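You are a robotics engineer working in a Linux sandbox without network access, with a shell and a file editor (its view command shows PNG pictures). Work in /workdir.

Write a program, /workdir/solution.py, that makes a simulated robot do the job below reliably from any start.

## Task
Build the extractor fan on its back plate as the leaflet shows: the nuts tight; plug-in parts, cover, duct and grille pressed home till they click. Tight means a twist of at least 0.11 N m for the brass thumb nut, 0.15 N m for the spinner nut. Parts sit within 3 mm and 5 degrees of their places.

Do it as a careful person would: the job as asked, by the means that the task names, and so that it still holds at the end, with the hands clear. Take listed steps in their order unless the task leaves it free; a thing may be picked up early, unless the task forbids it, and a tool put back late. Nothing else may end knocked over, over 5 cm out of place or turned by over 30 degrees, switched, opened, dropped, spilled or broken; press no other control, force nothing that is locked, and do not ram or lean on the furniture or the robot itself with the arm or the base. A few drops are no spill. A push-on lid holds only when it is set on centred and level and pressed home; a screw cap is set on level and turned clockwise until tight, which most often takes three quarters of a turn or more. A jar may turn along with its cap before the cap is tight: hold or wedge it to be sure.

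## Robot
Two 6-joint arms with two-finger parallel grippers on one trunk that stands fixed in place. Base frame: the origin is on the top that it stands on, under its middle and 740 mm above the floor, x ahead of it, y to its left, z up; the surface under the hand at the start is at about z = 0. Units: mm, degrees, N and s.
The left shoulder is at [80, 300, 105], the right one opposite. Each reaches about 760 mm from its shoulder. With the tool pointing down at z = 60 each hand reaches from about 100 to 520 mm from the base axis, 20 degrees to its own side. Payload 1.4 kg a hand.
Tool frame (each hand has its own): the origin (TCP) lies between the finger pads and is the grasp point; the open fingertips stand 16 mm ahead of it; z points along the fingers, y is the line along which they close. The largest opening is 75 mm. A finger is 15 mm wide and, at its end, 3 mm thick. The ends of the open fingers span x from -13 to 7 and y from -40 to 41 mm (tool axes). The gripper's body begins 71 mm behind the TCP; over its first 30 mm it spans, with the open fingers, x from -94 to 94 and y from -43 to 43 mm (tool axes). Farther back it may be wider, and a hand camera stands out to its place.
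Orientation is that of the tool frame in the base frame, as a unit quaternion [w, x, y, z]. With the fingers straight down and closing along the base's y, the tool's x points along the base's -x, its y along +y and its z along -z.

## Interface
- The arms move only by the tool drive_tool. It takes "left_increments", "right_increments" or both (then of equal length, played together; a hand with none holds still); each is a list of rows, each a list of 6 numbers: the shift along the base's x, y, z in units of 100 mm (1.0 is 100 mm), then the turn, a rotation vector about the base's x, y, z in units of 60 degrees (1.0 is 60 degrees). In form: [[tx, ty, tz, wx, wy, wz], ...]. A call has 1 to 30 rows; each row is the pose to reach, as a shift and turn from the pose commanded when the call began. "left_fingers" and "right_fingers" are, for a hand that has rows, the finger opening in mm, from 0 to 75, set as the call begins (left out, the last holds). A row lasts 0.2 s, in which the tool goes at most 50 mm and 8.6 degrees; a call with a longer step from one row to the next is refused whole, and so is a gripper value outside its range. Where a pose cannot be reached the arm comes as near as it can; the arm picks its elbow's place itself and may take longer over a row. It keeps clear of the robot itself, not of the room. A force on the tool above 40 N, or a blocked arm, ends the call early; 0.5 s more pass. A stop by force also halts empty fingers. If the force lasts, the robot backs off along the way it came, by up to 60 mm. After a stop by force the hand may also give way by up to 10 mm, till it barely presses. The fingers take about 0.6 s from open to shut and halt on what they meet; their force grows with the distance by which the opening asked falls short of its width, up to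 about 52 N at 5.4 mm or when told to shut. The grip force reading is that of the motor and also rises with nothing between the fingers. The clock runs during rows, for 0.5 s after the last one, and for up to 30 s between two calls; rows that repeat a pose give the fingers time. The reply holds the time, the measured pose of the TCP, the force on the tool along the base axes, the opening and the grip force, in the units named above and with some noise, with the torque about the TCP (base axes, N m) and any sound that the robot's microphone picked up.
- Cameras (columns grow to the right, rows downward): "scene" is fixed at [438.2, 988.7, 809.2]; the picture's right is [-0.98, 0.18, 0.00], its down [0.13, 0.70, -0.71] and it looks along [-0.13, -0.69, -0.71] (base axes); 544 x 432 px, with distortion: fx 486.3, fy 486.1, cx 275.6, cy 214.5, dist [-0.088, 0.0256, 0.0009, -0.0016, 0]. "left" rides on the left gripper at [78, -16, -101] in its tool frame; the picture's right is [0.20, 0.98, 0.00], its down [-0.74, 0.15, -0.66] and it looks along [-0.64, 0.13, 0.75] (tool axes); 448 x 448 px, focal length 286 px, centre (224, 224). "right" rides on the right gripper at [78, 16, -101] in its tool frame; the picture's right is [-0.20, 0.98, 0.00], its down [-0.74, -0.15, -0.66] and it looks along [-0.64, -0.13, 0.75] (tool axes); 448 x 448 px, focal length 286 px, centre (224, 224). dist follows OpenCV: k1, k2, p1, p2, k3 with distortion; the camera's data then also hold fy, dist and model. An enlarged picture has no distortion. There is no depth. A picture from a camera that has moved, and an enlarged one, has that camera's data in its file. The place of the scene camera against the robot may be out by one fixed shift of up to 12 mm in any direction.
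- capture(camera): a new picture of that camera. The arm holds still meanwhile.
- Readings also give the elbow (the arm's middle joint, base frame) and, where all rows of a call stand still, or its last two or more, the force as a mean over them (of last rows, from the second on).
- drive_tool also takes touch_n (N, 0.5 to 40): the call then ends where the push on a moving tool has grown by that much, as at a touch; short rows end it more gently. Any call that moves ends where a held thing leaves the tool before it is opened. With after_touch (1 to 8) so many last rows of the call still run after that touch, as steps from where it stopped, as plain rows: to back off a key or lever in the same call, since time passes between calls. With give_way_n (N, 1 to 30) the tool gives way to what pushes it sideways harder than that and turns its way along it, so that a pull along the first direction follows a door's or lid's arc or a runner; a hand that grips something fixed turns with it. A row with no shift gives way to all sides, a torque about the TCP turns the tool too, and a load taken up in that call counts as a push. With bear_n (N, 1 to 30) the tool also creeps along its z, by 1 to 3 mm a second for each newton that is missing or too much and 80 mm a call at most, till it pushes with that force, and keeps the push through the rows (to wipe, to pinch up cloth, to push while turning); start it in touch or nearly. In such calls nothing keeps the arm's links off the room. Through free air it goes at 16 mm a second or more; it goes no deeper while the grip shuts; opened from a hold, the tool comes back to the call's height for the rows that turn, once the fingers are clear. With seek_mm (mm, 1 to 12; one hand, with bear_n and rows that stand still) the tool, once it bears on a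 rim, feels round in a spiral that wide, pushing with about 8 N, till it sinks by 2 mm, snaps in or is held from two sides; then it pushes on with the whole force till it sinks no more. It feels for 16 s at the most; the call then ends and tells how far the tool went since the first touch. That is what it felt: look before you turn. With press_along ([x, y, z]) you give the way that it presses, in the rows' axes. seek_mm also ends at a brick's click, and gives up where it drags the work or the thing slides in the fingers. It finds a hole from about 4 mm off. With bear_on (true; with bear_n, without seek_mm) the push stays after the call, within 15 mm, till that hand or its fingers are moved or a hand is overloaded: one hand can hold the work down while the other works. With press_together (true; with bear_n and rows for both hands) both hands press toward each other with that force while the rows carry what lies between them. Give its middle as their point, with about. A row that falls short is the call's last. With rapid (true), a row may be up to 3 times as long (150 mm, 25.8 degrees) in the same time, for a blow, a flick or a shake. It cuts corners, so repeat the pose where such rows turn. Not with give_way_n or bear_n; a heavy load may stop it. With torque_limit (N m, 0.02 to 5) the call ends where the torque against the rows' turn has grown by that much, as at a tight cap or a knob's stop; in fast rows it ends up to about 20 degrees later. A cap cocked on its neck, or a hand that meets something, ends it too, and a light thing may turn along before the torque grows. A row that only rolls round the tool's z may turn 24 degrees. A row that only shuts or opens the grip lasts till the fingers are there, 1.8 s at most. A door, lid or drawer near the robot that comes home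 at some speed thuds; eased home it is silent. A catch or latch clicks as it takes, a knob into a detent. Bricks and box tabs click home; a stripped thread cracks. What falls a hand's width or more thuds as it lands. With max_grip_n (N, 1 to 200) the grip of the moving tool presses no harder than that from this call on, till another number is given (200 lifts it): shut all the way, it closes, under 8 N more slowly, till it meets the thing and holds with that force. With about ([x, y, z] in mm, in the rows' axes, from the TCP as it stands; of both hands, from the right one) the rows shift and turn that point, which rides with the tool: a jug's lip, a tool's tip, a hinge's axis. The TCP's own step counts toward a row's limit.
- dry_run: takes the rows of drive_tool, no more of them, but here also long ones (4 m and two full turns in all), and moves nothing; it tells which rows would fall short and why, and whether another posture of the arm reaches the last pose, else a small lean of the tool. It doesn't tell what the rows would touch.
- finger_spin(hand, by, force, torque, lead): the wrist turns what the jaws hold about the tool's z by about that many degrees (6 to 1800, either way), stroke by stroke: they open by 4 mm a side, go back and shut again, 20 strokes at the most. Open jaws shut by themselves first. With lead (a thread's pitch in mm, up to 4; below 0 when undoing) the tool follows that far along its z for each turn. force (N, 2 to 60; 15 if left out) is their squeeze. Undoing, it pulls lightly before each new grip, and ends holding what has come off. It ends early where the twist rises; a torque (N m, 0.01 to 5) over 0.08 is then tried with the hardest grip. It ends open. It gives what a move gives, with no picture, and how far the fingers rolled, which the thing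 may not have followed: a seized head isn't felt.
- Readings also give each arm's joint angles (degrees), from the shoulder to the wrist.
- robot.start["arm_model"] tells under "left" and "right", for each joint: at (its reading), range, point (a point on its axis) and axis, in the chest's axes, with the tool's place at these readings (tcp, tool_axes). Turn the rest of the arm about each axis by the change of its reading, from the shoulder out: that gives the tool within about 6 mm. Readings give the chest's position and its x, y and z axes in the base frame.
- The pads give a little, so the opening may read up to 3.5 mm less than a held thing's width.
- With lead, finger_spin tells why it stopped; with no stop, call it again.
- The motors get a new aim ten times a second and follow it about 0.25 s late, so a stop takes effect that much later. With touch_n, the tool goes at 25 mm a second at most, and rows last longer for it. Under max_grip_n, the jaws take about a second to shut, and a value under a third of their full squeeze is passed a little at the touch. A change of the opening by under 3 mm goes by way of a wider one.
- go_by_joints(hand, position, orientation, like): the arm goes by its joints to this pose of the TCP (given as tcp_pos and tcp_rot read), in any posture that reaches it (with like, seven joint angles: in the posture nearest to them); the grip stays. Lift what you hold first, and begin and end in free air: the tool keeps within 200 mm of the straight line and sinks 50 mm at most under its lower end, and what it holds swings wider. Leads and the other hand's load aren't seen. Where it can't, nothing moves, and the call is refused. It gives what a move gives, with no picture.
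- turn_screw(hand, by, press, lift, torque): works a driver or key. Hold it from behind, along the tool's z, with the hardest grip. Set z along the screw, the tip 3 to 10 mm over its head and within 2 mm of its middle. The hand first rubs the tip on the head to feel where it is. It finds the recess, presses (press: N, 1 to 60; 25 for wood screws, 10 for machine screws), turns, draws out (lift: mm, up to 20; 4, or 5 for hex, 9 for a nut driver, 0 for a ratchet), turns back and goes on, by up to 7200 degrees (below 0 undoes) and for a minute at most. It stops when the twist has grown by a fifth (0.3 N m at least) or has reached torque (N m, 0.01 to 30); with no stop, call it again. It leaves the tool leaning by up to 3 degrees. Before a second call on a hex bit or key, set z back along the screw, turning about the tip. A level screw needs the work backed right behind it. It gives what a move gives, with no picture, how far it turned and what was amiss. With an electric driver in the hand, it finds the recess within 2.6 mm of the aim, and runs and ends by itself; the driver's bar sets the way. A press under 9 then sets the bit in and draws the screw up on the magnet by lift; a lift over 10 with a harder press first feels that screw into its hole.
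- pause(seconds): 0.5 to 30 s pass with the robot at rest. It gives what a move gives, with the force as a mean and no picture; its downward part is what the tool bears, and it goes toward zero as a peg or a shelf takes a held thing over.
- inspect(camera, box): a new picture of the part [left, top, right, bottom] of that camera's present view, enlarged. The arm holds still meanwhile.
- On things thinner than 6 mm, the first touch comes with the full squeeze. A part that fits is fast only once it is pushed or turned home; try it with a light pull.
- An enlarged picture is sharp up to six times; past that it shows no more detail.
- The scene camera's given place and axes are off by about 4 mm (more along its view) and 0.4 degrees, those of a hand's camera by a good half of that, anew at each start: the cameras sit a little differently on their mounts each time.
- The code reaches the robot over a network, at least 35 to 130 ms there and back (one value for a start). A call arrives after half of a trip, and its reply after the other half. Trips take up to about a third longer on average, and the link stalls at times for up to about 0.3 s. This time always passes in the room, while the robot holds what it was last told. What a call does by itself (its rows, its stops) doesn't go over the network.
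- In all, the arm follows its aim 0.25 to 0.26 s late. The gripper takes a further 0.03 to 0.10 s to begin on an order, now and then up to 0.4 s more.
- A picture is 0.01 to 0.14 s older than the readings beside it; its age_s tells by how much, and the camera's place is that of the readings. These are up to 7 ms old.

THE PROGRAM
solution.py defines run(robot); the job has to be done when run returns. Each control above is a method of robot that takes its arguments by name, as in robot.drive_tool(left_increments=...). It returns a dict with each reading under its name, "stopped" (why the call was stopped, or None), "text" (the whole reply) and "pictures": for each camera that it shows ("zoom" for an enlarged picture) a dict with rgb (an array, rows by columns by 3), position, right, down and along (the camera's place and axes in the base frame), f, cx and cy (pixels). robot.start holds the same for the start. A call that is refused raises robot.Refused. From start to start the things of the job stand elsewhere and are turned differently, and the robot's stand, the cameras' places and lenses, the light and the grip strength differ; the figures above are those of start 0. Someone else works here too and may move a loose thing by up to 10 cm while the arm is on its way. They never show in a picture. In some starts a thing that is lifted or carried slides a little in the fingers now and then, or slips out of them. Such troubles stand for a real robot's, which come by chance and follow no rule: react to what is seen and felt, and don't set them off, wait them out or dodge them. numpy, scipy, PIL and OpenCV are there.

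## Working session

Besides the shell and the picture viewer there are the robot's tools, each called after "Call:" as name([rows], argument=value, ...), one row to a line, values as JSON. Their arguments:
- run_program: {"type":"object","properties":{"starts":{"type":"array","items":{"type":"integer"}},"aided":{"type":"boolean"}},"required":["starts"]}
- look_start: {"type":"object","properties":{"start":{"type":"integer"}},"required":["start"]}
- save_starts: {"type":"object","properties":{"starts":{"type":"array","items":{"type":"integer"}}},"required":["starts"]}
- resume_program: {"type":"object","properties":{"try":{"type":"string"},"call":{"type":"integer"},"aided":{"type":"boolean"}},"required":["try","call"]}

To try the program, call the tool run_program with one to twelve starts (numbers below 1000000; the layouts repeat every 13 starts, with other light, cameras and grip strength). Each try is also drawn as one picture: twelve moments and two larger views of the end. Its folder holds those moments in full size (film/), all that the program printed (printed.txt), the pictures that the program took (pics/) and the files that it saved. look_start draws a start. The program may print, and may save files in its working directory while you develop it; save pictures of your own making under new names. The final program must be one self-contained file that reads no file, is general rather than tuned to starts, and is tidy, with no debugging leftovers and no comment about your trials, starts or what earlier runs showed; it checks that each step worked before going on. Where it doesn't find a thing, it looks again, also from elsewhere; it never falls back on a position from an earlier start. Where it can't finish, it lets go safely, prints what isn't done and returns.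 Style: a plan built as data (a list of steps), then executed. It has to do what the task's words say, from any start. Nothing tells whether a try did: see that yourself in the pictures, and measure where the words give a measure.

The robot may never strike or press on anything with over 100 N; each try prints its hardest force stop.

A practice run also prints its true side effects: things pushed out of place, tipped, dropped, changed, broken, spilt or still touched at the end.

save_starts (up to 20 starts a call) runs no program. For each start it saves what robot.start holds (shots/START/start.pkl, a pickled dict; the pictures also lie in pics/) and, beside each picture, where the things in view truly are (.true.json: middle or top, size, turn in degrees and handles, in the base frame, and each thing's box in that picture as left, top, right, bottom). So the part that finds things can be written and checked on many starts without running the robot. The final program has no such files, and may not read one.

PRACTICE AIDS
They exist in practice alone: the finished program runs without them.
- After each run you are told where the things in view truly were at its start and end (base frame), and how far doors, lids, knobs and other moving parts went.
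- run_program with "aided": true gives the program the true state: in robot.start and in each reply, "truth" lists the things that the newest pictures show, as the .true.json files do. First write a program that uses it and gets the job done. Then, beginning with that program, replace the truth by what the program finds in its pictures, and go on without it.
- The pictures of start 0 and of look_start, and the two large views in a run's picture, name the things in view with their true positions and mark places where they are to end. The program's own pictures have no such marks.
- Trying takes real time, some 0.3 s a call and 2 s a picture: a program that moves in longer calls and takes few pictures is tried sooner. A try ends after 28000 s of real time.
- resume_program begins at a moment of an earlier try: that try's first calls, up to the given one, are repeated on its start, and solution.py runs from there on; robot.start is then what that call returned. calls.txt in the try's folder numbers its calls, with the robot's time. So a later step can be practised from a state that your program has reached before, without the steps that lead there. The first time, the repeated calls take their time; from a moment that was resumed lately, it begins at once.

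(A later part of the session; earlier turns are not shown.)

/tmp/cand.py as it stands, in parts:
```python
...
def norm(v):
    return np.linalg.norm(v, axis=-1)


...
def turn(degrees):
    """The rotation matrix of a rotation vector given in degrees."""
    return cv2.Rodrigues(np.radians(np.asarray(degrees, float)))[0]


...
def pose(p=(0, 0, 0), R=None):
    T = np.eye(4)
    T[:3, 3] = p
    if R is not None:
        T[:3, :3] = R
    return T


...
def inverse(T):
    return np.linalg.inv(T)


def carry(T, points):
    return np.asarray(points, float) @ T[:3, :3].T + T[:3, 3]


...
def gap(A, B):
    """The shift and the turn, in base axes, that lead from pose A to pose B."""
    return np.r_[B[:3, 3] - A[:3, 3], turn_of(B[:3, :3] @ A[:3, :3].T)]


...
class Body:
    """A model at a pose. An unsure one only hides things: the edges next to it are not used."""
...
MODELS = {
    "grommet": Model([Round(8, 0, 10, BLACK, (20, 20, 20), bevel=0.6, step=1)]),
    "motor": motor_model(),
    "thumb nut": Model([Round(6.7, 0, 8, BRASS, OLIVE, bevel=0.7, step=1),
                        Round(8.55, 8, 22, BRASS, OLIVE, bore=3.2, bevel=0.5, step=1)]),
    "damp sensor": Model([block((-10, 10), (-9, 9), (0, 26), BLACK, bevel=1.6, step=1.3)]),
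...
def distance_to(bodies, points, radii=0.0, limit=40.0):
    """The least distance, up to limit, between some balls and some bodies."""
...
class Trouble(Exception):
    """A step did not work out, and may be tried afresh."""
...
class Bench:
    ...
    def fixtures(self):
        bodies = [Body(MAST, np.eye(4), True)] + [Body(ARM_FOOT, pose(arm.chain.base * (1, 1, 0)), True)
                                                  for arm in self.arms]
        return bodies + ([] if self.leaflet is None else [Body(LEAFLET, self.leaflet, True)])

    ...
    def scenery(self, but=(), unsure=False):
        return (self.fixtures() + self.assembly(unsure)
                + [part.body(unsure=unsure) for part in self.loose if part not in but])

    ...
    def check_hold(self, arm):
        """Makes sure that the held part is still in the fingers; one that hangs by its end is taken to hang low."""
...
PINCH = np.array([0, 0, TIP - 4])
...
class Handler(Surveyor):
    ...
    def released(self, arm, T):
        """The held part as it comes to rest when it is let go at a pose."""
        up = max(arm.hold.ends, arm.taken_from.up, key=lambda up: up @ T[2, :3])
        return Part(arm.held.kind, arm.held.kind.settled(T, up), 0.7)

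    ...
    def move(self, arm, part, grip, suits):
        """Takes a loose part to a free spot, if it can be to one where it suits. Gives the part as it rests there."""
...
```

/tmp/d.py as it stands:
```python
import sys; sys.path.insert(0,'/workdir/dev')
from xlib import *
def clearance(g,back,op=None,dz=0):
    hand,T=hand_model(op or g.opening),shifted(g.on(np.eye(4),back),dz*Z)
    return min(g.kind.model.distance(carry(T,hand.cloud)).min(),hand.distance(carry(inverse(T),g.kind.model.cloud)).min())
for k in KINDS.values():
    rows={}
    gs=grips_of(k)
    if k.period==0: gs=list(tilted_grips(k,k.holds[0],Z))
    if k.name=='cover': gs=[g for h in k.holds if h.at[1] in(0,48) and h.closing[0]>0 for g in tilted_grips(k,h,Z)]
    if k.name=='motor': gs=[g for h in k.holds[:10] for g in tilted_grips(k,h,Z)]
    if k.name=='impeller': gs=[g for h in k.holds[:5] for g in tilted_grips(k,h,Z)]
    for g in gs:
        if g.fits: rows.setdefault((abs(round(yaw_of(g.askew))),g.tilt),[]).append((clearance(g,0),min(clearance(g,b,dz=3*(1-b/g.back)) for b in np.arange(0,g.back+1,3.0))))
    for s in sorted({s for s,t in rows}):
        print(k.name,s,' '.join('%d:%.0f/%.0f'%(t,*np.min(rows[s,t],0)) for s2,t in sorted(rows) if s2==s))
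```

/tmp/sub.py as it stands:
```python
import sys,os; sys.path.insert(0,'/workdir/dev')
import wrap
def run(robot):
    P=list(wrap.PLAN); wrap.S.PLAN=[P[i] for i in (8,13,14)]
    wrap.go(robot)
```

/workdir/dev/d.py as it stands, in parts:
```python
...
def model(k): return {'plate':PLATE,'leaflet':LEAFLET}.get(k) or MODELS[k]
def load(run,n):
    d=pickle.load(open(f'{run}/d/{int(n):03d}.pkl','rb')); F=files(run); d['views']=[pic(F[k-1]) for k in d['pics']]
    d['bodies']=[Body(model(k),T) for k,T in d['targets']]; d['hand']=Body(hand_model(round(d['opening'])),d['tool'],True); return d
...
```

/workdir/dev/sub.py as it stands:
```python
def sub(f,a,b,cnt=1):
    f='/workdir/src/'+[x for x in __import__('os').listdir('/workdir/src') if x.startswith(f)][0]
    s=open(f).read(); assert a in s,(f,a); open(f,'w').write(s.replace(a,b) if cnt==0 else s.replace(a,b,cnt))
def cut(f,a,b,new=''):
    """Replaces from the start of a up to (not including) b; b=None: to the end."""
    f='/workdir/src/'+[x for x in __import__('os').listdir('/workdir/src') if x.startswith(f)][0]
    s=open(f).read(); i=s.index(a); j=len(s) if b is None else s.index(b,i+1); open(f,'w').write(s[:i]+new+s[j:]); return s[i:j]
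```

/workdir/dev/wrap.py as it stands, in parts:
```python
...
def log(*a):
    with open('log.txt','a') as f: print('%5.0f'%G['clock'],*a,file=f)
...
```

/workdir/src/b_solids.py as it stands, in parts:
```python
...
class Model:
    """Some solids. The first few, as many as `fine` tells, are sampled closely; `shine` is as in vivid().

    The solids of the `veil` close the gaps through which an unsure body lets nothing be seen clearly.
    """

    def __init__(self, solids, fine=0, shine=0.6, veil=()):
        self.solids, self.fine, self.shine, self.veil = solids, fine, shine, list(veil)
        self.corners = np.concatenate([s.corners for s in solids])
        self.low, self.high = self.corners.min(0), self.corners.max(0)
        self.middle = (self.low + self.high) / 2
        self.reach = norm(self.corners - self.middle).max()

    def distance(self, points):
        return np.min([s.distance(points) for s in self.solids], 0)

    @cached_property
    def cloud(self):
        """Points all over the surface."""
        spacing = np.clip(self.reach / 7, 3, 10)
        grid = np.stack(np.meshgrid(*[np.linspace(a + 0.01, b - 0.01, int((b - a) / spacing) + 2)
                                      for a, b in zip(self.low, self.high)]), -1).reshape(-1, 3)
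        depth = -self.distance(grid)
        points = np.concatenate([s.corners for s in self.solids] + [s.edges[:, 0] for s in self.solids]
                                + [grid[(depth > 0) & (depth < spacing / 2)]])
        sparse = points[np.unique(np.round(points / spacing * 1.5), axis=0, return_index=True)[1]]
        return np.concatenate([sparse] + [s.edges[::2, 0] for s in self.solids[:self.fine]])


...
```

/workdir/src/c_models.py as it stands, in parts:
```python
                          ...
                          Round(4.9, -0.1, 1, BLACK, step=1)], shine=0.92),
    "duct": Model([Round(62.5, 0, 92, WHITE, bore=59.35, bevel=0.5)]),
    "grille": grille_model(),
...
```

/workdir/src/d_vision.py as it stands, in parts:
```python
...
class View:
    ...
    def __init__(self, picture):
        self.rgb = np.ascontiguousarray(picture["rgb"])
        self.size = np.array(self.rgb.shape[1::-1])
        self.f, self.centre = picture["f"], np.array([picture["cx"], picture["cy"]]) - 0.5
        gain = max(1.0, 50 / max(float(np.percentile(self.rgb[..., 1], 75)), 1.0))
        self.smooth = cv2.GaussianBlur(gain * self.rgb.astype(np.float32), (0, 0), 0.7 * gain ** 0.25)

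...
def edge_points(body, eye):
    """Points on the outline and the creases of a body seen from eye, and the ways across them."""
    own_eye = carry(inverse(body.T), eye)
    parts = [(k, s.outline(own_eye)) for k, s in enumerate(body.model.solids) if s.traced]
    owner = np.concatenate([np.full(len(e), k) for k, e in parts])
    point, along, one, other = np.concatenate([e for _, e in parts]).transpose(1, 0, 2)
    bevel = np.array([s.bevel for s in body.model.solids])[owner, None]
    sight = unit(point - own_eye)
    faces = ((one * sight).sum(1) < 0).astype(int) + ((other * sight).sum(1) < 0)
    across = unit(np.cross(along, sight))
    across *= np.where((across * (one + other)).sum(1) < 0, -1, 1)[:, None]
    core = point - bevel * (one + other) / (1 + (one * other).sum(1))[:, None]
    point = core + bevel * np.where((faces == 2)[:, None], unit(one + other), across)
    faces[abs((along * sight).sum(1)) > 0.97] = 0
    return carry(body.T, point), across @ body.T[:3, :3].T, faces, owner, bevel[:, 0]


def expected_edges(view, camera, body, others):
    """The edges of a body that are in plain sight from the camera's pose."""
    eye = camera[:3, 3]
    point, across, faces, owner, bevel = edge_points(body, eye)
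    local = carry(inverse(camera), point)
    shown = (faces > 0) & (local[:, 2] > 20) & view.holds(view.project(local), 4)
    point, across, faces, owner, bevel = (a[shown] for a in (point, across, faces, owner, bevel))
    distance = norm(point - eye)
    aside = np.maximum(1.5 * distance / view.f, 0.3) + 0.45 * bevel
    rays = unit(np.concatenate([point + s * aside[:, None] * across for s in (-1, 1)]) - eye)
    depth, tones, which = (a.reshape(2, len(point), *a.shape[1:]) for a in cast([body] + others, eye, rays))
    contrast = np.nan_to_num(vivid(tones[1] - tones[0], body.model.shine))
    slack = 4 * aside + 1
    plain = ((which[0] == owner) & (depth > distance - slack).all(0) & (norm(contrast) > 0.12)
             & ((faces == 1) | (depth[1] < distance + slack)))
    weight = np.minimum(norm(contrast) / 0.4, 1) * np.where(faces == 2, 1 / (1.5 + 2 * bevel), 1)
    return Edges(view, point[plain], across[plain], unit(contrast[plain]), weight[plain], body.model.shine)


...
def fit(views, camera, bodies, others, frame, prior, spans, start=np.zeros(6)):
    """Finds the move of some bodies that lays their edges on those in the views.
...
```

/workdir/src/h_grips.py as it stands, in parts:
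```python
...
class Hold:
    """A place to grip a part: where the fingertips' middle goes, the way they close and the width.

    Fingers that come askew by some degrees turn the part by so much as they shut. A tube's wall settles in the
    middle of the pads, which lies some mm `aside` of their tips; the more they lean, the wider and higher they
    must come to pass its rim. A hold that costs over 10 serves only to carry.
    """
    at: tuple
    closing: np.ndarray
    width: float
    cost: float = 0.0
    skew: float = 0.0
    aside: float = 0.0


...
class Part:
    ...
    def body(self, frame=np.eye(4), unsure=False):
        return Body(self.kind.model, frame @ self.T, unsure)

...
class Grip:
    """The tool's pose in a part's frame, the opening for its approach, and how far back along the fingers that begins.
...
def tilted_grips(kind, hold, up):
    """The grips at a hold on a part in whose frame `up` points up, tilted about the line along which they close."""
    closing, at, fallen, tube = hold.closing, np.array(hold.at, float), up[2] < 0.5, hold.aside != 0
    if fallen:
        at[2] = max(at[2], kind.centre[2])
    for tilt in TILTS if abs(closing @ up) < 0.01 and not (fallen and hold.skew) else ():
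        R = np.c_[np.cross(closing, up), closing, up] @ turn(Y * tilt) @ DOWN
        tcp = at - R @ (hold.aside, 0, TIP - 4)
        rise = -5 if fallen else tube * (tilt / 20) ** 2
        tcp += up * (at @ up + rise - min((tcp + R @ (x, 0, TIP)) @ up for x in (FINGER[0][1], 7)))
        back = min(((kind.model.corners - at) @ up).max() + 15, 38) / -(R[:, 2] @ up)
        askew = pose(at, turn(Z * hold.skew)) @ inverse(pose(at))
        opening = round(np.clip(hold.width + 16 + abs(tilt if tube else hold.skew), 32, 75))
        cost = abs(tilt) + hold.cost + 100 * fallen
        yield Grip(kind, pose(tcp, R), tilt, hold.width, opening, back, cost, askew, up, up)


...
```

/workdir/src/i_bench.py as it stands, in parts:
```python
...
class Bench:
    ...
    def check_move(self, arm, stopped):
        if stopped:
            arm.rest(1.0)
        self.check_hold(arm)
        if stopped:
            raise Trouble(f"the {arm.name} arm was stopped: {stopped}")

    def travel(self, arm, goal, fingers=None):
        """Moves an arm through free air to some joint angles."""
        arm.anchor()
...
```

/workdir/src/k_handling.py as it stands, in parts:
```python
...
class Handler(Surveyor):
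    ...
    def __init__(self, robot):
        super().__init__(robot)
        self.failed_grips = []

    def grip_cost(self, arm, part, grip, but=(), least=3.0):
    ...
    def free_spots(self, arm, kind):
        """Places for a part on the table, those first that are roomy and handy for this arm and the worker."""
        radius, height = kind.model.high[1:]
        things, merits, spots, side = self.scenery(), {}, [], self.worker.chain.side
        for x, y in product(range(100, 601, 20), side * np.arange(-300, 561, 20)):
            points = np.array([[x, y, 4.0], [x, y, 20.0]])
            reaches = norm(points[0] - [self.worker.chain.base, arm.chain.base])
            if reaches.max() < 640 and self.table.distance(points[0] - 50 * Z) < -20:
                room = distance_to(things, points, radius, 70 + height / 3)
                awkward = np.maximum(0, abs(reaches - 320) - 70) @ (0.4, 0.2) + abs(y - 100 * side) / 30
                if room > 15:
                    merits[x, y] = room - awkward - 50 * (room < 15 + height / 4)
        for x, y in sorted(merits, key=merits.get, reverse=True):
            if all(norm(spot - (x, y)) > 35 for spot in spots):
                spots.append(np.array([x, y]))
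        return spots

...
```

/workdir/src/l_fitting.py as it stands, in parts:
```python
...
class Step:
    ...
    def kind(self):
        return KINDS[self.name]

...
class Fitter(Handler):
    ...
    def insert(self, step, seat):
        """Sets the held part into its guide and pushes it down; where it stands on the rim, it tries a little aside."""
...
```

View /tmp/s.png

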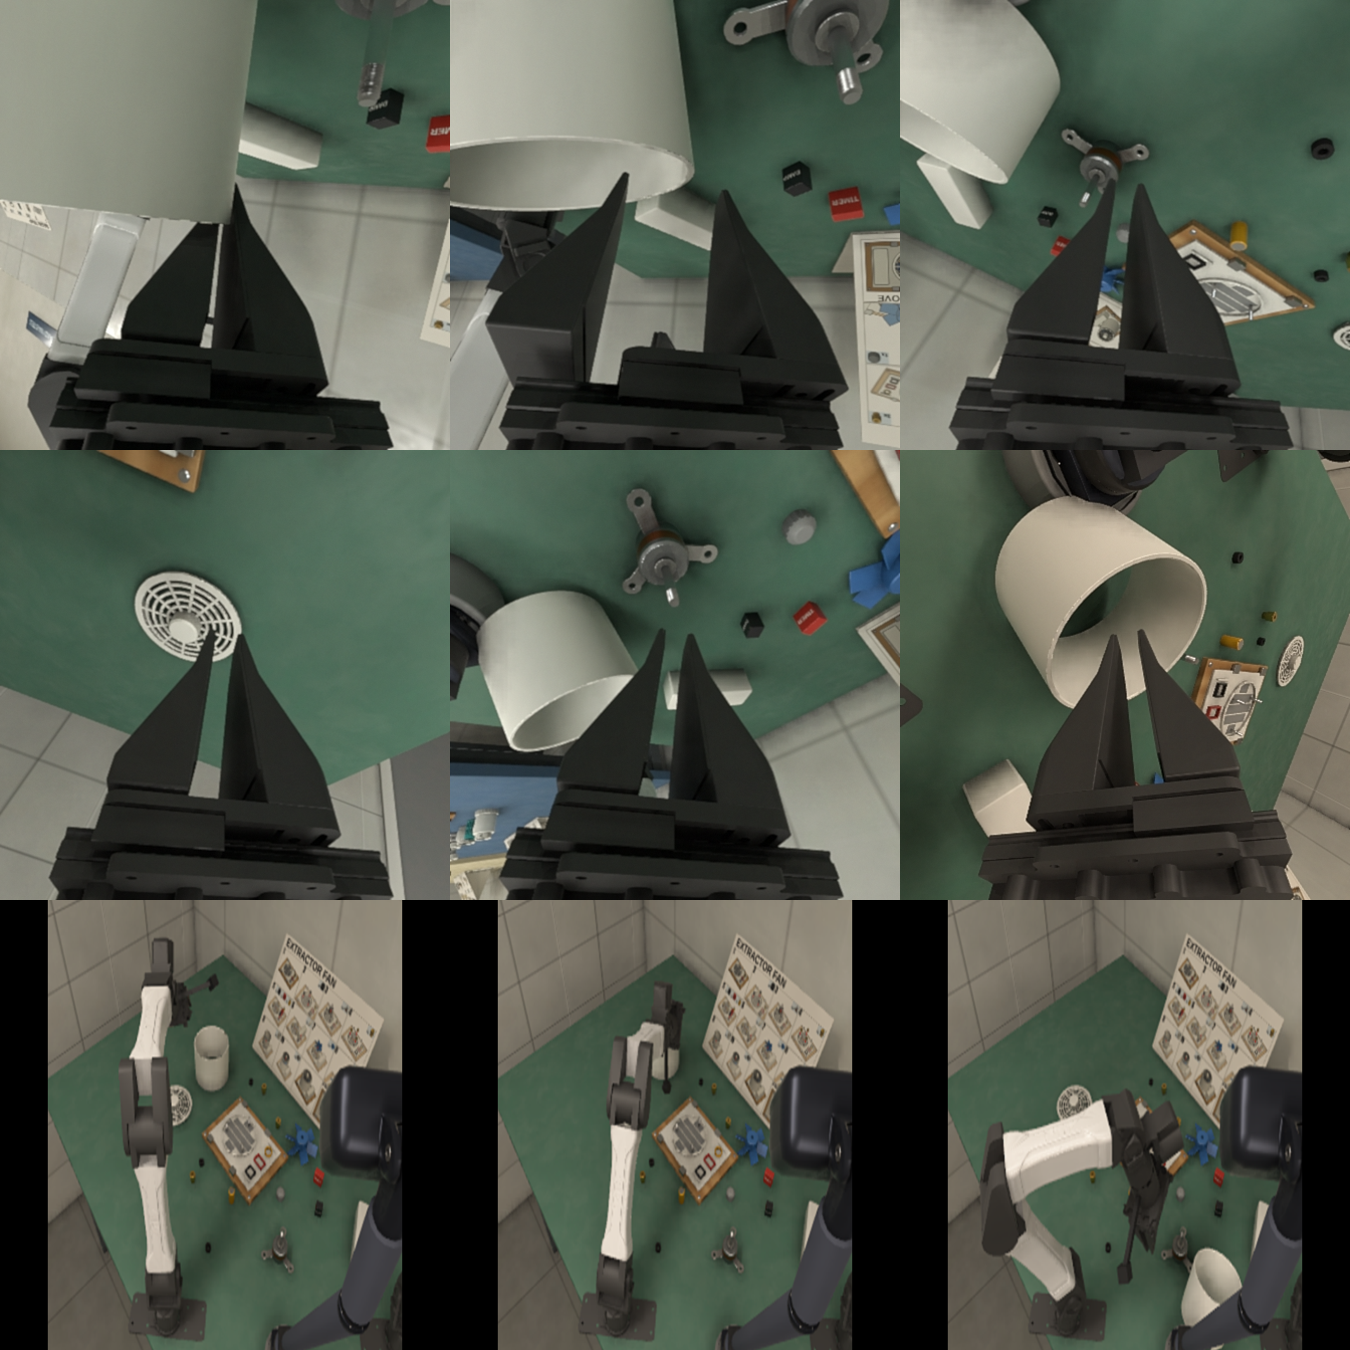

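```bash
cd /workdir; grep -n "edge_points" src/*.py; sed -n 175,260p src/d_vision.py; cat > /tmp/e.py <<'E'
import sys; sys.path.insert(0,'/workdir/dev')
from sub import *
sub('d_','''    """Points on the outline and the creases of a body seen from eye, and the ways across them."""''','''    """Points on the outline and the creases of a body seen from eye, and the ways across them.

    Also gives, for each, how many of its faces show, its solid, its bevel, and whether it lies on a curved wall.
    """''')
sub('d_','''faces, owner, bevel[:, 0]
''','''faces, owner, bevel[:, 0], norm(one - other) < 0.042
''')
sub('d_','''    point, across, faces, owner, bevel = edge_points(body, eye)
''','''    point, across, faces, owner, bevel, curved = edge_points(body, eye)
''')
sub('d_','''    point, across, faces, owner, bevel = (a[shown] for a in (point, across, faces, owner, bevel))
''','''    point, across, faces, owner, bevel, curved = (a[shown] for a in (point, across, faces, owner, bevel, curved))
''')
sub('d_','''    slack = 4 * aside + 1
''','''    slack = 4 * aside + 1 + curved * body.model.bulge
''')
sub('b_','''    def __init__(self, solids, fine=0, shine=0.6, veil=()):
        self.solids, self.fine, self.shine, self.veil = solids, fine, shine, list(veil)
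''','''    def __init__(self, solids, fine=0, shine=0.6, veil=(), bulge=0.0):
        self.solids, self.fine, self.shine, self.veil, self.bulge = solids, fine, shine, list(veil), bulge
''')
sub('b_','''lets nothing be seen clearly.
''','''lets nothing be seen clearly. Just within
    its outline, a wide curved wall is already nearer to the eye by its `bulge` (mm).
''')
sub('c_','''bore=59.35, bevel=0.5)]),''','''bore=59.35, bevel=0.5)], bulge=12),''')
E
python /tmp/e.py
cat > /tmp/f.py <<'E'
import sys; sys.path.insert(0,'/workdir/dev')
from d import *
M=MODELS['duct']
for run in sorted(glob.glob('/workdir/runs/'+sys.argv[1])):
    print(run)
    L=open(run+'/log.txt').read().split('\n')
    for f in sorted(glob.glob(run+'/d/*.pkl')):
        n=int(f[-7:-4]); d=pickle.load(open(f,'rb'))
        if d['targets'][-1][0]!='duct': continue
        line=next((l for l in L if 'd%03d'%n in l),'')
        if 'WATCH' in line and len(sys.argv)>2: continue
        d=load(run,n); b=d['bodies'][-1]; out=[]
        if b.T[2,2]<.9: continue
        for bulge in (0,12):
            M.bulge=bulge; others=[d['hand']]+d['bodies'][:-1]
            if 'sight' in line: r=fit(d['views'][-1:],d['cam'],[b],others,d['tool']@pose(PINCH),[.01]*6,[.8])
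            elif d['held']: r=fit(d['views'][-1:],d['cam'],[b],others,d['tool']@pose(PINCH),[3,1.5,2,.7,1.5,1.5],[4,2.5,2,1.5,1,1,.6,.6])
            else: r=fit(d['views'][-1:],d['cam'],[b],others,pose(b.middle),[5,5,3,.3,.3,.01],[3,2,1.2,.8])
            out.append('m %.2f n %3d %s lean %s'%(r.match,r.count,(gap(b.T,r.move@b.T)[:3].round(1)+0),gap(b.T,r.move@b.T)[3:5].round(1)+0))
        print(' ',n,line.split()[1:2],*out,sep=' | ')
E
timeout 400 python /tmp/f.py '058_*' | grep -v "m 0.[012].*m 0.[012]"
```

```text
src/d_vision.py:84:def edge_points(body, eye):
src/d_vision.py:104:    point, across, faces, owner, bevel = edge_points(body, eye)
    count: int
    spread: np.ndarray

    def merit(self, caution):
        """The match, less what chance may have added to it with so few edge points."""
        return self.match - caution / np.sqrt(self.count + 1)


def fit(views, camera, bodies, others, frame, prior, spans, start=np.zeros(6)):
    """Finds the move of some bodies that lays their edges on those in the views.

    The move is sought, from `start` on, as a twist of `frame` whose parts have the standard deviations `prior`;
    spans are the widths of the search (mm), round by round.
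    """
    state, prior = start, np.asarray(prior, float)
    result = Fit(np.eye(4), 0.0, 0, prior)
    for span in spans:
        move = frame @ twist(state) @ inverse(frame)
        moved, found = [body.moved(move) for body in bodies], []
        for view, body in product(views, moved):
            edges = expected_edges(view, camera, body, [other for other in moved if other is not body] + others)
            if len(edges.points):
                scale = view.f / np.median(norm(edges.points - camera[:3, 3]))
                reach = np.clip(span * scale, 2.5, 40)
                own = carry(inverse(move @ frame), edges.points)
                found.append((view, own, *trace(edges, camera, reach), edges.weight, reach, max(0.5, 0.12 * scale)))
        count = sum(len(f[1]) for f in found)
        if count < 12:
            return result
        weight, clear = (np.concatenate([f[k] for f in found]) for k in (5, 4))
        reach, noise = (np.concatenate([np.full(len(f[1]), f[k]) for f in found]) for k in (6, 7))

        def misses(s):
            T = inverse(camera) @ frame @ twist(s)
            return np.concatenate([((view.project(carry(T, own)) - seen) * normal).sum(1)
                                   for view, own, seen, normal, *_ in found])

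        for shrink in (1.0, 0.6, 0.35, 0.25):
            miss = misses(state)
            J = np.stack([(misses(state + 0.01 * d) - miss) / 0.01 for d in np.eye(6)], 1)
            width = np.maximum(reach * shrink, 1.5 * noise)
            trust = weight * clear / (1 + (miss / width) ** 2) ** 2 / (4 * noise ** 2)
            H = J.T @ (J * trust[:, None]) + np.diag(prior ** -2)
            state = state - np.linalg.solve(H, J.T @ (trust * miss) + state / prior ** 2)
        match = weight @ (clear * (abs(misses(state)) < 2.5 * noise)) / weight.sum()
        result = Fit(frame @ twist(state) @ inverse(frame), match, count, np.sqrt(np.diag(np.linalg.inv(H))))
    return result
/workdir/runs/058_start10
  | 1 | ['loose'] | m 0.71 n 113 [0.1 0.2 0. ] lean [ 0.2 -0.1] | m 0.86 n 182 [ 0.5  0.3 -0.1] lean [ 0.2 -0.1]
  | 2 | ['WATCH'] | m 0.34 n  28 [-0.1  0.   0.1] lean [0.  0.1] | m 0.75 n  76 [-1.   1.4  0. ] lean [0. 0.]
  | 3 | ['loose'] | m 0.87 n  82 [0.1 0.  0. ] lean [0. 0.] | m 0.96 n 202 [ 0.2 -0.5 -0.1] lean [ 0.1 -0.1]
  | 4 | ['held'] | m 0.76 n  13 [-1.1  0.3 -0.4] lean [0.2 0.3] | m 0.94 n  56 [-0.6  0.7 -0.2] lean [0.  0.2]
  | 5 | ['loose'] | m 1.00 n  37 [0.7 0.2 0. ] lean [0.2 0.1] | m 0.58 n 130 [-1.7  1.5  0. ] lean [0.1 0. ]
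  | 6 | ['WATCH'] | m 0.37 n  12 [ 0.3 -1.2  0.5] lean [-0.7 -0.6] | m 0.67 n  59 [-2.2 -2.9 -1. ] lean [-1.   0.4]
  | 7 | ['held'] | m 0.37 n  12 [ 0.3 -1.2  0.5] lean [-0.7 -0.6] | m 0.67 n  59 [-2.2 -2.9 -1. ] lean [-1.   0.4]
  | 8 | ['loose'] | m 0.79 n 108 [-0.5  0.   0.1] lean [ 0.2 -0.1] | m 0.89 n 168 [-0.3  0.   0.1] lean [ 0.2 -0.1]
  | 9 | ['WATCH'] | m 0.50 n  13 [-0.2  0.1 -0.1] lean [0.1 0.1] | m 0.90 n  62 [-1.1  1.7  0.1] lean [ 0.  -0.1]
  | 10 | ['held'] | m 0.50 n  13 [-0.2  0.1 -0.1] lean [0.1 0.1] | m 0.90 n  62 [-1.1  1.7  0.1] lean [ 0.  -0.1]
  | 11 | ['WATCH'] | m 0.17 n  13 [-1.5  0.3  5.6] lean [1.5 1.2] | m 0.59 n  59 [-0.4 -0.7  2.9] lean [-0.1  1.9]
/workdir/runs/058_start12
  | 1 | ['loose'] | m 0.78 n 118 [-0.1  0.2  0. ] lean [0.2 0.1] | m 0.89 n 188 [ 0.3  0.3 -0.1] lean [0.2 0. ]
  | 2 | ['WATCH'] | m 0.37 n  29 [-0.1  0.   0.2] lean [0.  0.1] | m 0.76 n  77 [-1.3  1.6  0. ] lean [-0.1 -0.1]
  | 3 | ['held'] | m 0.37 n  29 [-0.1  0.   0.2] lean [0.  0.1] | m 0.76 n  77 [-1.3  1.6  0. ] lean [-0.1 -0.1]
  | 4 | ['loose'] | m 0.77 n 105 [-1.8 -0.5  0.2] lean [0.1 0.1] | m 0.87 n 164 [-1.4 -0.5  0.2] lean [0.1 0. ]
  | 5 | ['held'] | m 0.67 n  13 [-0.1 -0.2 -0.1] lean [-0.1  0.1] | m 0.91 n  63 [-3.   3.  -0.5] lean [0.2 0.4]
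  | 6 | ['loose'] | m 0.32 n  37 [ 0.8 -0.2 -0.1] lean [-0.1  0.1] | m 0.11 n 112 [ 0.8 -0.2  0. ] lean [-0.1  0.1]
  | 7 | ['loose'] | m 0.96 n  54 [-0.2  0.1  0. ] lean [0.2 0.1] | m 0.94 n 144 [ 1.2  0.1 -0.2] lean [0.1 0. ]
  | 8 | ['WATCH'] | m 0.38 n  14 [-0.1  0.1  0. ] lean [0.1 0. ] | m 0.73 n  60 [-0.5  0.3 -0.4] lean [0.3 0.3]
  | 9 | ['held'] | m 0.38 n  14 [-0.1  0.1  0. ] lean [0.1 0. ] | m 0.73 n  60 [-0.5  0.3 -0.4] lean [0.3 0.3]
  | 10 | ['WATCH'] | m 0.30 n  15 [ 0.3 -0.2  0. ] lean [-0.2 -0.1] | m 0.61 n  60 [-0.6  1.2 -0.7] lean [0.9 0.2]
  | 11 | ['loose'] | m 0.92 n 192 [0.1 0.1 0. ] lean [ 0.2 -0.1] | m 0.95 n 260 [0.1 0.1 0. ] lean [ 0.2 -0.1]
  | 12 | ['held'] | m 0.83 n 108 [0. 0. 0.] lean [0.1 0. ] | m 0.88 n 135 [0.  0.1 0. ] lean [0.1 0.1]
  | 13 | ['sight'] | m 0.83 n 108 [0. 0. 0.] lean [0. 0.] | m 0.87 n 132 [0. 0. 0.] lean [0. 0.]
  | 14 | ['WATCH'] | m 0.78 n 108 [0.1 0.1 0.1] lean [ 0.2 -0.1] | m 0.79 n 134 [0.1 0.3 0.1] lean [ 0.2 -0.1]
  | 15 | ['sight'] | m 0.52 n  93 [0. 0. 0.] lean [0. 0.] | m 0.40 n 119 [0. 0. 0.] lean [0. 0.]
  | 16 | ['WATCH'] | m 0.70 n 109 [0.2 0.2 0. ] lean [ 0.2 -0.1] | m 0.74 n 133 [0.2 0.2 0. ] lean [ 0.2 -0.1]
  | 17 | ['sight'] | m 0.44 n 102 [0. 0. 0.] lean [0. 0.] | m 0.34 n 128 [0. 0. 0.] lean [0. 0.]
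  | 18 | ['WATCH'] | m 0.80 n 109 [0.1 0.2 0.1] lean [ 0.2 -0.1] | m 0.81 n 133 [0.2 0.3 0.1] lean [ 0.2 -0.1]
  | 19 | ['sight'] | m 0.52 n  92 [0. 0. 0.] lean [0. 0.] | m 0.40 n 118 [0. 0. 0.] lean [0. 0.]
/workdir/runs/058_start7
  | 1 | ['loose'] | m 0.81 n 113 [0.1 0.  0. ] lean [ 0.  -0.2] | m 0.90 n 173 [0.1 0.  0. ] lean [ 0.  -0.2]
  | 2 | ['WATCH'] | m 0.17 n  30 [ 0.1  0.  -0.1] lean [ 0.  -0.1] | m 0.70 n  76 [-1.3  2.2  0. ] lean [0. 0.]
  | 3 | ['loose'] | m 0.92 n  76 [-0.1  0.   0. ] lean [0.  0.1] | m 0.97 n 201 [ 1.2 -0.5 -0.3] lean [ 0.1 -0.1]
  | 4 | ['held'] | m 0.67 n  14 [0.2 0.1 0.1] lean [ 0.1 -0.1] | m 0.83 n  63 [0.2 1.1 0.1] lean [ 0.2 -0.1]
  | 5 | ['loose'] | m 0.30 n  37 [ 0.5 -0.3 -0.1] lean [0.  0.1] | m 0.10 n 104 [ 0.5 -0.1 -0.1] lean [0.  0.1]
  | 6 | ['loose'] | m 0.90 n 152 [0.1 0.2 0. ] lean [ 0.2 -0.1] | m 0.94 n 212 [ 0.3  0.2 -0.1] lean [ 0.2 -0.2]
  | 7 | ['held'] | m 0.95 n  70 [-0.4 -0.3  0.2] lean [-0.2  0. ] | m 0.98 n 106 [-0.6 -0.9  0.3] lean [-0.3  0.1]
  | 8 | ['WATCH'] | m 0.59 n  67 [-0.3 -0.6 -0.3] lean [-0.3  0.3] | m 0.77 n 103 [-0.2 -0.6 -0.3] lean [-0.3  0.2]
  | 9 | ['sight'] | m 0.59 n  66 [0. 0. 0.] lean [0. 0.] | m 0.77 n 102 [0. 0. 0.] lean [0. 0.]
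  | 10 | ['WATCH'] | m 0.54 n  68 [-0.4  0.1  0.1] lean [0.  0.1] | m 0.53 n 107 [-0.3 -0.5 -0.1] lean [-0.2  0.1]
  | 11 | ['sight'] | m 0.57 n  66 [0. 0. 0.] lean [0. 0.] | m 0.69 n 104 [0. 0. 0.] lean [0. 0.]
  | 12 | ['WATCH'] | m 0.60 n  67 [-0.8  0.2  0.2] lean [-0.1  0.2] | m 0.51 n 107 [-1.  -0.6  0.1] lean [-0.3  0.3]
  | 13 | ['sight'] | m 0.49 n  63 [0. 0. 0.] lean [0. 0.] | m 0.62 n 101 [0. 0. 0.] lean [0. 0.]
  | 14 | ['WATCH'] | m 0.59 n  68 [-0.8  0.1  0.2] lean [-0.1  0.2] | m 0.54 n 107 [-0.6 -0.6  0. ] lean [-0.2  0.2]
  | 15 | ['sight'] | m 0.50 n  63 [0. 0. 0.] lean [0. 0.] | m 0.63 n 101 [0. 0. 0.] lean [0. 0.]
/workdir/runs/058_start9
  | 1 | ['loose'] | m 0.82 n 119 [0.  0.1 0. ] lean [ 0.1 -0.1] | m 0.90 n 177 [0.3 0.  0. ] lean [ 0.1 -0.1]
  | 2 | ['held'] | m 0.64 n  12 [-0.4  0.  -0.2] lean [0.1 0.2] | m 0.93 n  61 [-0.9  1.1  0.1] lean [-0.3  0. ]
  | 3 | ['loose'] | m 0.88 n  75 [-1.8 -0.5  0.3] lean [0.  0.1] | m 0.90 n 132 [-1.9 -0.8  0.3] lean [0.1 0. ]
  | 4 | ['held'] | m 0.68 n  13 [ 0.1 -0.2  0.1] lean [-0.1  0. ] | m 0.91 n  60 [-2.5  2.1 -0.7] lean [0.1 0.6]
  | 5 | ['loose'] | m 0.99 n  38 [ 0.4 -0.8  0. ] lean [-0.1  0.1] | m 0.65 n 126 [ 2.  -0.1 -0.1] lean [-0.1  0.1]
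  | 6 | ['WATCH'] | m 0.00 n   0 [0. 0. 0.] lean [0. 0.] | m 0.69 n  56 [-1.5  3.6 -0.7] lean [0.3 0. ]
  | 7 | ['loose'] | m 0.75 n 135 [0. 0. 0.] lean [ 0.1 -0.1] | m 0.90 n 255 [ 0.2  0.  -0.1] lean [ 0.1 -0.1]
  | 8 | ['held'] | m 0.82 n  32 [-0.9 -0.1  0.1] lean [0.  0.1] | m 0.92 n  76 [ 0.4  1.2 -0.1] lean [0. 0.]
  | 9 | ['loose'] | m 0.90 n 167 [-0.8 -0.7  0.3] lean [0.4 0. ] | m 0.94 n 250 [-0.8 -0.7  0.3] lean [0.3 0. ]
  | 10 | ['held'] | m 0.94 n  67 [-0.1  0.   0. ] lean [0.1 0.1] | m 0.97 n 104 [-0.1  0.   0. ] lean [0.1 0.1]
  | 11 | ['sight'] | m 0.75 n  66 [0. 0. 0.] lean [0. 0.] | m 0.86 n 103 [0. 0. 0.] lean [0. 0.]
  | 12 | ['WATCH'] | m 0.64 n  69 [0.1 0.1 0. ] lean [ 0.1 -0.1] | m 0.70 n 106 [ 0.1  0.1 -0.1] lean [ 0.1 -0.1]
  | 13 | ['sight'] | m 0.51 n  68 [0. 0. 0.] lean [0. 0.] | m 0.43 n 105 [0. 0. 0.] lean [0. 0.]
  | 14 | ['WATCH'] | m 0.75 n  69 [0.1 0.3 0. ] lean [ 0.2 -0.1] | m 0.75 n 107 [0.  0.2 0. ] lean [ 0.1 -0.1]
  | 15 | ['sight'] | m 0.65 n  63 [0. 0. 0.] lean [0. 0.] | m 0.48 n 100 [0. 0. 0.] lean [0. 0.]
  | 16 | ['WATCH'] | m 0.73 n  69 [ 0.1  0.1 -0.1] lean [ 0.1 -0.1] | m 0.74 n 106 [ 0.1  0.1 -0.1] lean [ 0.1 -0.1]
  | 17 | ['sight'] | m 0.60 n  66 [0. 0. 0.] lean [0. 0.] | m 0.43 n 103 [0. 0. 0.] lean [0. 0.]
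```

```bash
cd /workdir; cp backup/src_057/d_vision.py src/d_vision.py; cat > /tmp/e.py <<'E'
import sys; sys.path.insert(0,'/workdir/dev')
from sub import *
sub('d_','''    slack = 4 * aside + 1
''','''    slack = 4 * aside + 1 + body.model.bulge * (which[1] < 0)
''')
sub('h_','''        askew = pose(at, turn(Z * hold.skew)) @ inverse(pose(at))
''','''        draw = tube * 12 * (R[:, 2] - up * (R[:, 2] @ up))
        askew = pose(at - draw, turn(Z * hold.skew)) @ inverse(pose(at))
''')
sub('h_','''Grip(kind, pose(tcp, R), tilt''','''Grip(kind, pose(tcp + draw, R), tilt''')
sub('h_','''    must come to pass its rim. A hold that costs over 10 serves only to carry.''','''    must come to pass its rim, and the more they draw it in. A hold that costs over 10 serves only to carry.''')
sub('k_','''        self.failed_grips = []
''','''        self.failed_grips, self.failed_spots = [], []
''')
sub('k_','''                room = distance_to(things, points, radius, 70 + height / 3)
''','''                room = min(distance_to(things, points, radius, 70 + height / 3),
                           distance_to(fixtures, points, radius + 30, 100))
''')
sub('k_','''        things, merits, spots, side = self.scenery(), {}, [], self.worker.chain.side
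''','''        things, fixtures, side = self.scenery() + self.failed_spots, self.fixtures(), self.worker.chain.side
        merits, spots = {}, []
''')
sub('k_','''        self.check_hold(arm)
        part = self.released(arm, arm.tool @ held.T)
''','''        self.check_hold(arm)
        if (arm.tool @ held.T - T)[2, 3] > 8 and len(self.failed_spots) < 3:
            self.failed_spots.append(Body(held.kind.model, T))
            raise Trouble(f"the {held.kind.name} does not get down to the table")
        part = self.released(arm, arm.tool @ held.T)
''')
E
python /tmp/e.py; timeout 200 python /tmp/f.py '058_start[79]' x | grep -v "m 0.[012].*m 0.[012]" | cut -c1-140;  grep -h -B1 "put at" runs/05*/log.txt runs/04[4-9]*/log.txt | grep trim | sed 's/.*off \[//; s/\].*//' | awk '{print $3}' | sort -n | tr '\n' ' '
```

```text
/workdir/runs/058_start7
  | 1 | ['loose'] | m 0.81 n 113 [0.1 0.  0. ] lean [ 0.  -0.2] | m 0.90 n 175 [0.1 0.1 0. ] lean [ 0.  -0.2]
  | 3 | ['loose'] | m 0.92 n  76 [-0.1  0.   0. ] lean [0.  0.1] | m 0.97 n 216 [ 1.2 -0.5 -0.3] lean [ 0.1 -0.1]
  | 4 | ['held'] | m 0.67 n  14 [0.2 0.1 0.1] lean [ 0.1 -0.1] | m 0.85 n  66 [-2.8  1.7 -1. ] lean [0.3 0.9]
  | 5 | ['loose'] | m 0.30 n  37 [ 0.5 -0.3 -0.1] lean [0.  0.1] | m 0.09 n 107 [ 0.5 -0.2  0. ] lean [0.  0.1]
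  | 6 | ['loose'] | m 0.90 n 152 [0.1 0.2 0. ] lean [ 0.2 -0.1] | m 0.94 n 216 [ 0.3  0.2 -0.1] lean [ 0.2 -0.2]
  | 7 | ['held'] | m 0.95 n  70 [-0.4 -0.3  0.2] lean [-0.2  0. ] | m 0.98 n 110 [-0.5 -0.9  0.3] lean [-0.3  0.1]
  | 9 | ['sight'] | m 0.59 n  66 [0. 0. 0.] lean [0. 0.] | m 0.77 n 102 [0. 0. 0.] lean [0. 0.]
  | 11 | ['sight'] | m 0.57 n  66 [0. 0. 0.] lean [0. 0.] | m 0.70 n  85 [0. 0. 0.] lean [0. 0.]
  | 13 | ['sight'] | m 0.49 n  63 [0. 0. 0.] lean [0. 0.] | m 0.64 n  79 [0. 0. 0.] lean [0. 0.]
  | 15 | ['sight'] | m 0.50 n  63 [0. 0. 0.] lean [0. 0.] | m 0.65 n  80 [0. 0. 0.] lean [0. 0.]
/workdir/runs/058_start9
  | 1 | ['loose'] | m 0.82 n 119 [0.  0.1 0. ] lean [ 0.1 -0.1] | m 0.90 n 177 [0.3 0.  0. ] lean [ 0.1 -0.1]
  | 2 | ['held'] | m 0.64 n  12 [-0.4  0.  -0.2] lean [0.1 0.2] | m 0.93 n  62 [-0.9  1.1  0.1] lean [-0.3  0. ]
  | 3 | ['loose'] | m 0.88 n  75 [-1.8 -0.5  0.3] lean [0.  0.1] | m 0.90 n 136 [-3.1 -1.2  0.4] lean [0.1 0. ]
  | 4 | ['held'] | m 0.68 n  13 [ 0.1 -0.2  0.1] lean [-0.1  0. ] | m 0.91 n  60 [-2.5  2.1 -0.7] lean [0.1 0.6]
  | 5 | ['loose'] | m 0.99 n  38 [ 0.4 -0.8  0. ] lean [-0.1  0.1] | m 0.66 n 133 [ 0.7 -0.2  0. ] lean [-0.1  0.2]
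  | 7 | ['loose'] | m 0.75 n 135 [0. 0. 0.] lean [ 0.1 -0.1] | m 0.90 n 261 [ 0.2  0.  -0.1] lean [ 0.1 -0.1]
  | 8 | ['held'] | m 0.82 n  32 [-0.9 -0.1  0.1] lean [0.  0.1] | m 0.91 n  78 [-0.2  1.4 -0.1] lean [0. 0.]
  | 9 | ['loose'] | m 0.90 n 167 [-0.8 -0.7  0.3] lean [0.4 0. ] | m 0.94 n 258 [-0.8 -0.6  0.2] lean [0.3 0. ]
  | 10 | ['held'] | m 0.94 n  67 [-0.1  0.   0. ] lean [0.1 0.1] | m 0.96 n 109 [-0.1  0.   0. ] lean [0.1 0.1]
  | 11 | ['sight'] | m 0.75 n  66 [0. 0. 0.] lean [0. 0.] | m 0.86 n  97 [0. 0. 0.] lean [0. 0.]
  | 13 | ['sight'] | m 0.51 n  68 [0. 0. 0.] lean [0. 0.] | m 0.57 n  73 [0. 0. 0.] lean [0. 0.]
  | 15 | ['sight'] | m 0.65 n  63 [0. 0. 0.] lean [0. 0.] | m 0.67 n  65 [0. 0. 0.] lean [0. 0.]
  | 17 | ['sight'] | m 0.60 n  66 [0. 0. 0.] lean [0. 0.] | m 0.61 n  67 [0. 0. 0.] lean [0. 0.]
2.2 2.5 2.7 2.7 2.7 2.8 2.8 2.9 2.9 2.9 3. 3. 3.1 3.1 3.1 3.1 3.2 3.2 3.3 3.3 3.3 3.3 3.3 3.3 3.3 3.4 3.4 3.4 3.4 3.4 3.4 3.4 3.5 3.5 3.6 3.6 3.6 3.6 3.6 3.7 3.7 3.7 3.7 3.7 3.7 3.8 3.8 3.8 3.8 3.9 3.9 3.9 3.9 3.9 3.9 3.9 3.9 4. 4.1 4.1 4.1 4.1 4.1 4.1 4.1 4.1 4.2 4.2 4.2 4.2 4.2 4.2 4.2 4.2 4.2 4.2 4.2 4.3 4.3 4.3 4.3 4.3 4.4 4.4 4.4 4.4 4.5 4.5 4.5 4.6 4.6 4.6 4.7 4.7 4.7 4.8 4.8 4.8 4.8 4.8 4.8 4.8 4.9 4.9 4.9 4.9 4.9 4.9 5. 5. 5. 5. 5. 5.1 5.1 5.2 5.2 5.2 5.2 5.3 5.3 5.3 5.3 5.3 5.3 5.3 5.3 5.3 5.4 5.4 5.4 5.5 5.5 5.5 5.5 5.5 5.5 5.5 5.5 5.6 5.6 5.6 5.6 5.7 5.7 5.8 5.8 5.8 5.8 5.8 5.8 5.9 5.9 5.9 5.9 6. 6. 6.1 6.2 6.2 6.2 6.3 6.3 6.4 6.4 6.4 6.5 6.5 6.6 6.7 6.7 6.7 6.8 6.8 6.8 6.8 6.8 6.8 6.9 7. 7.1 7.1 7.2 7.2 7.3 7.4 7.7 8.7 8.9 10.6 13.6 46.3 
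```

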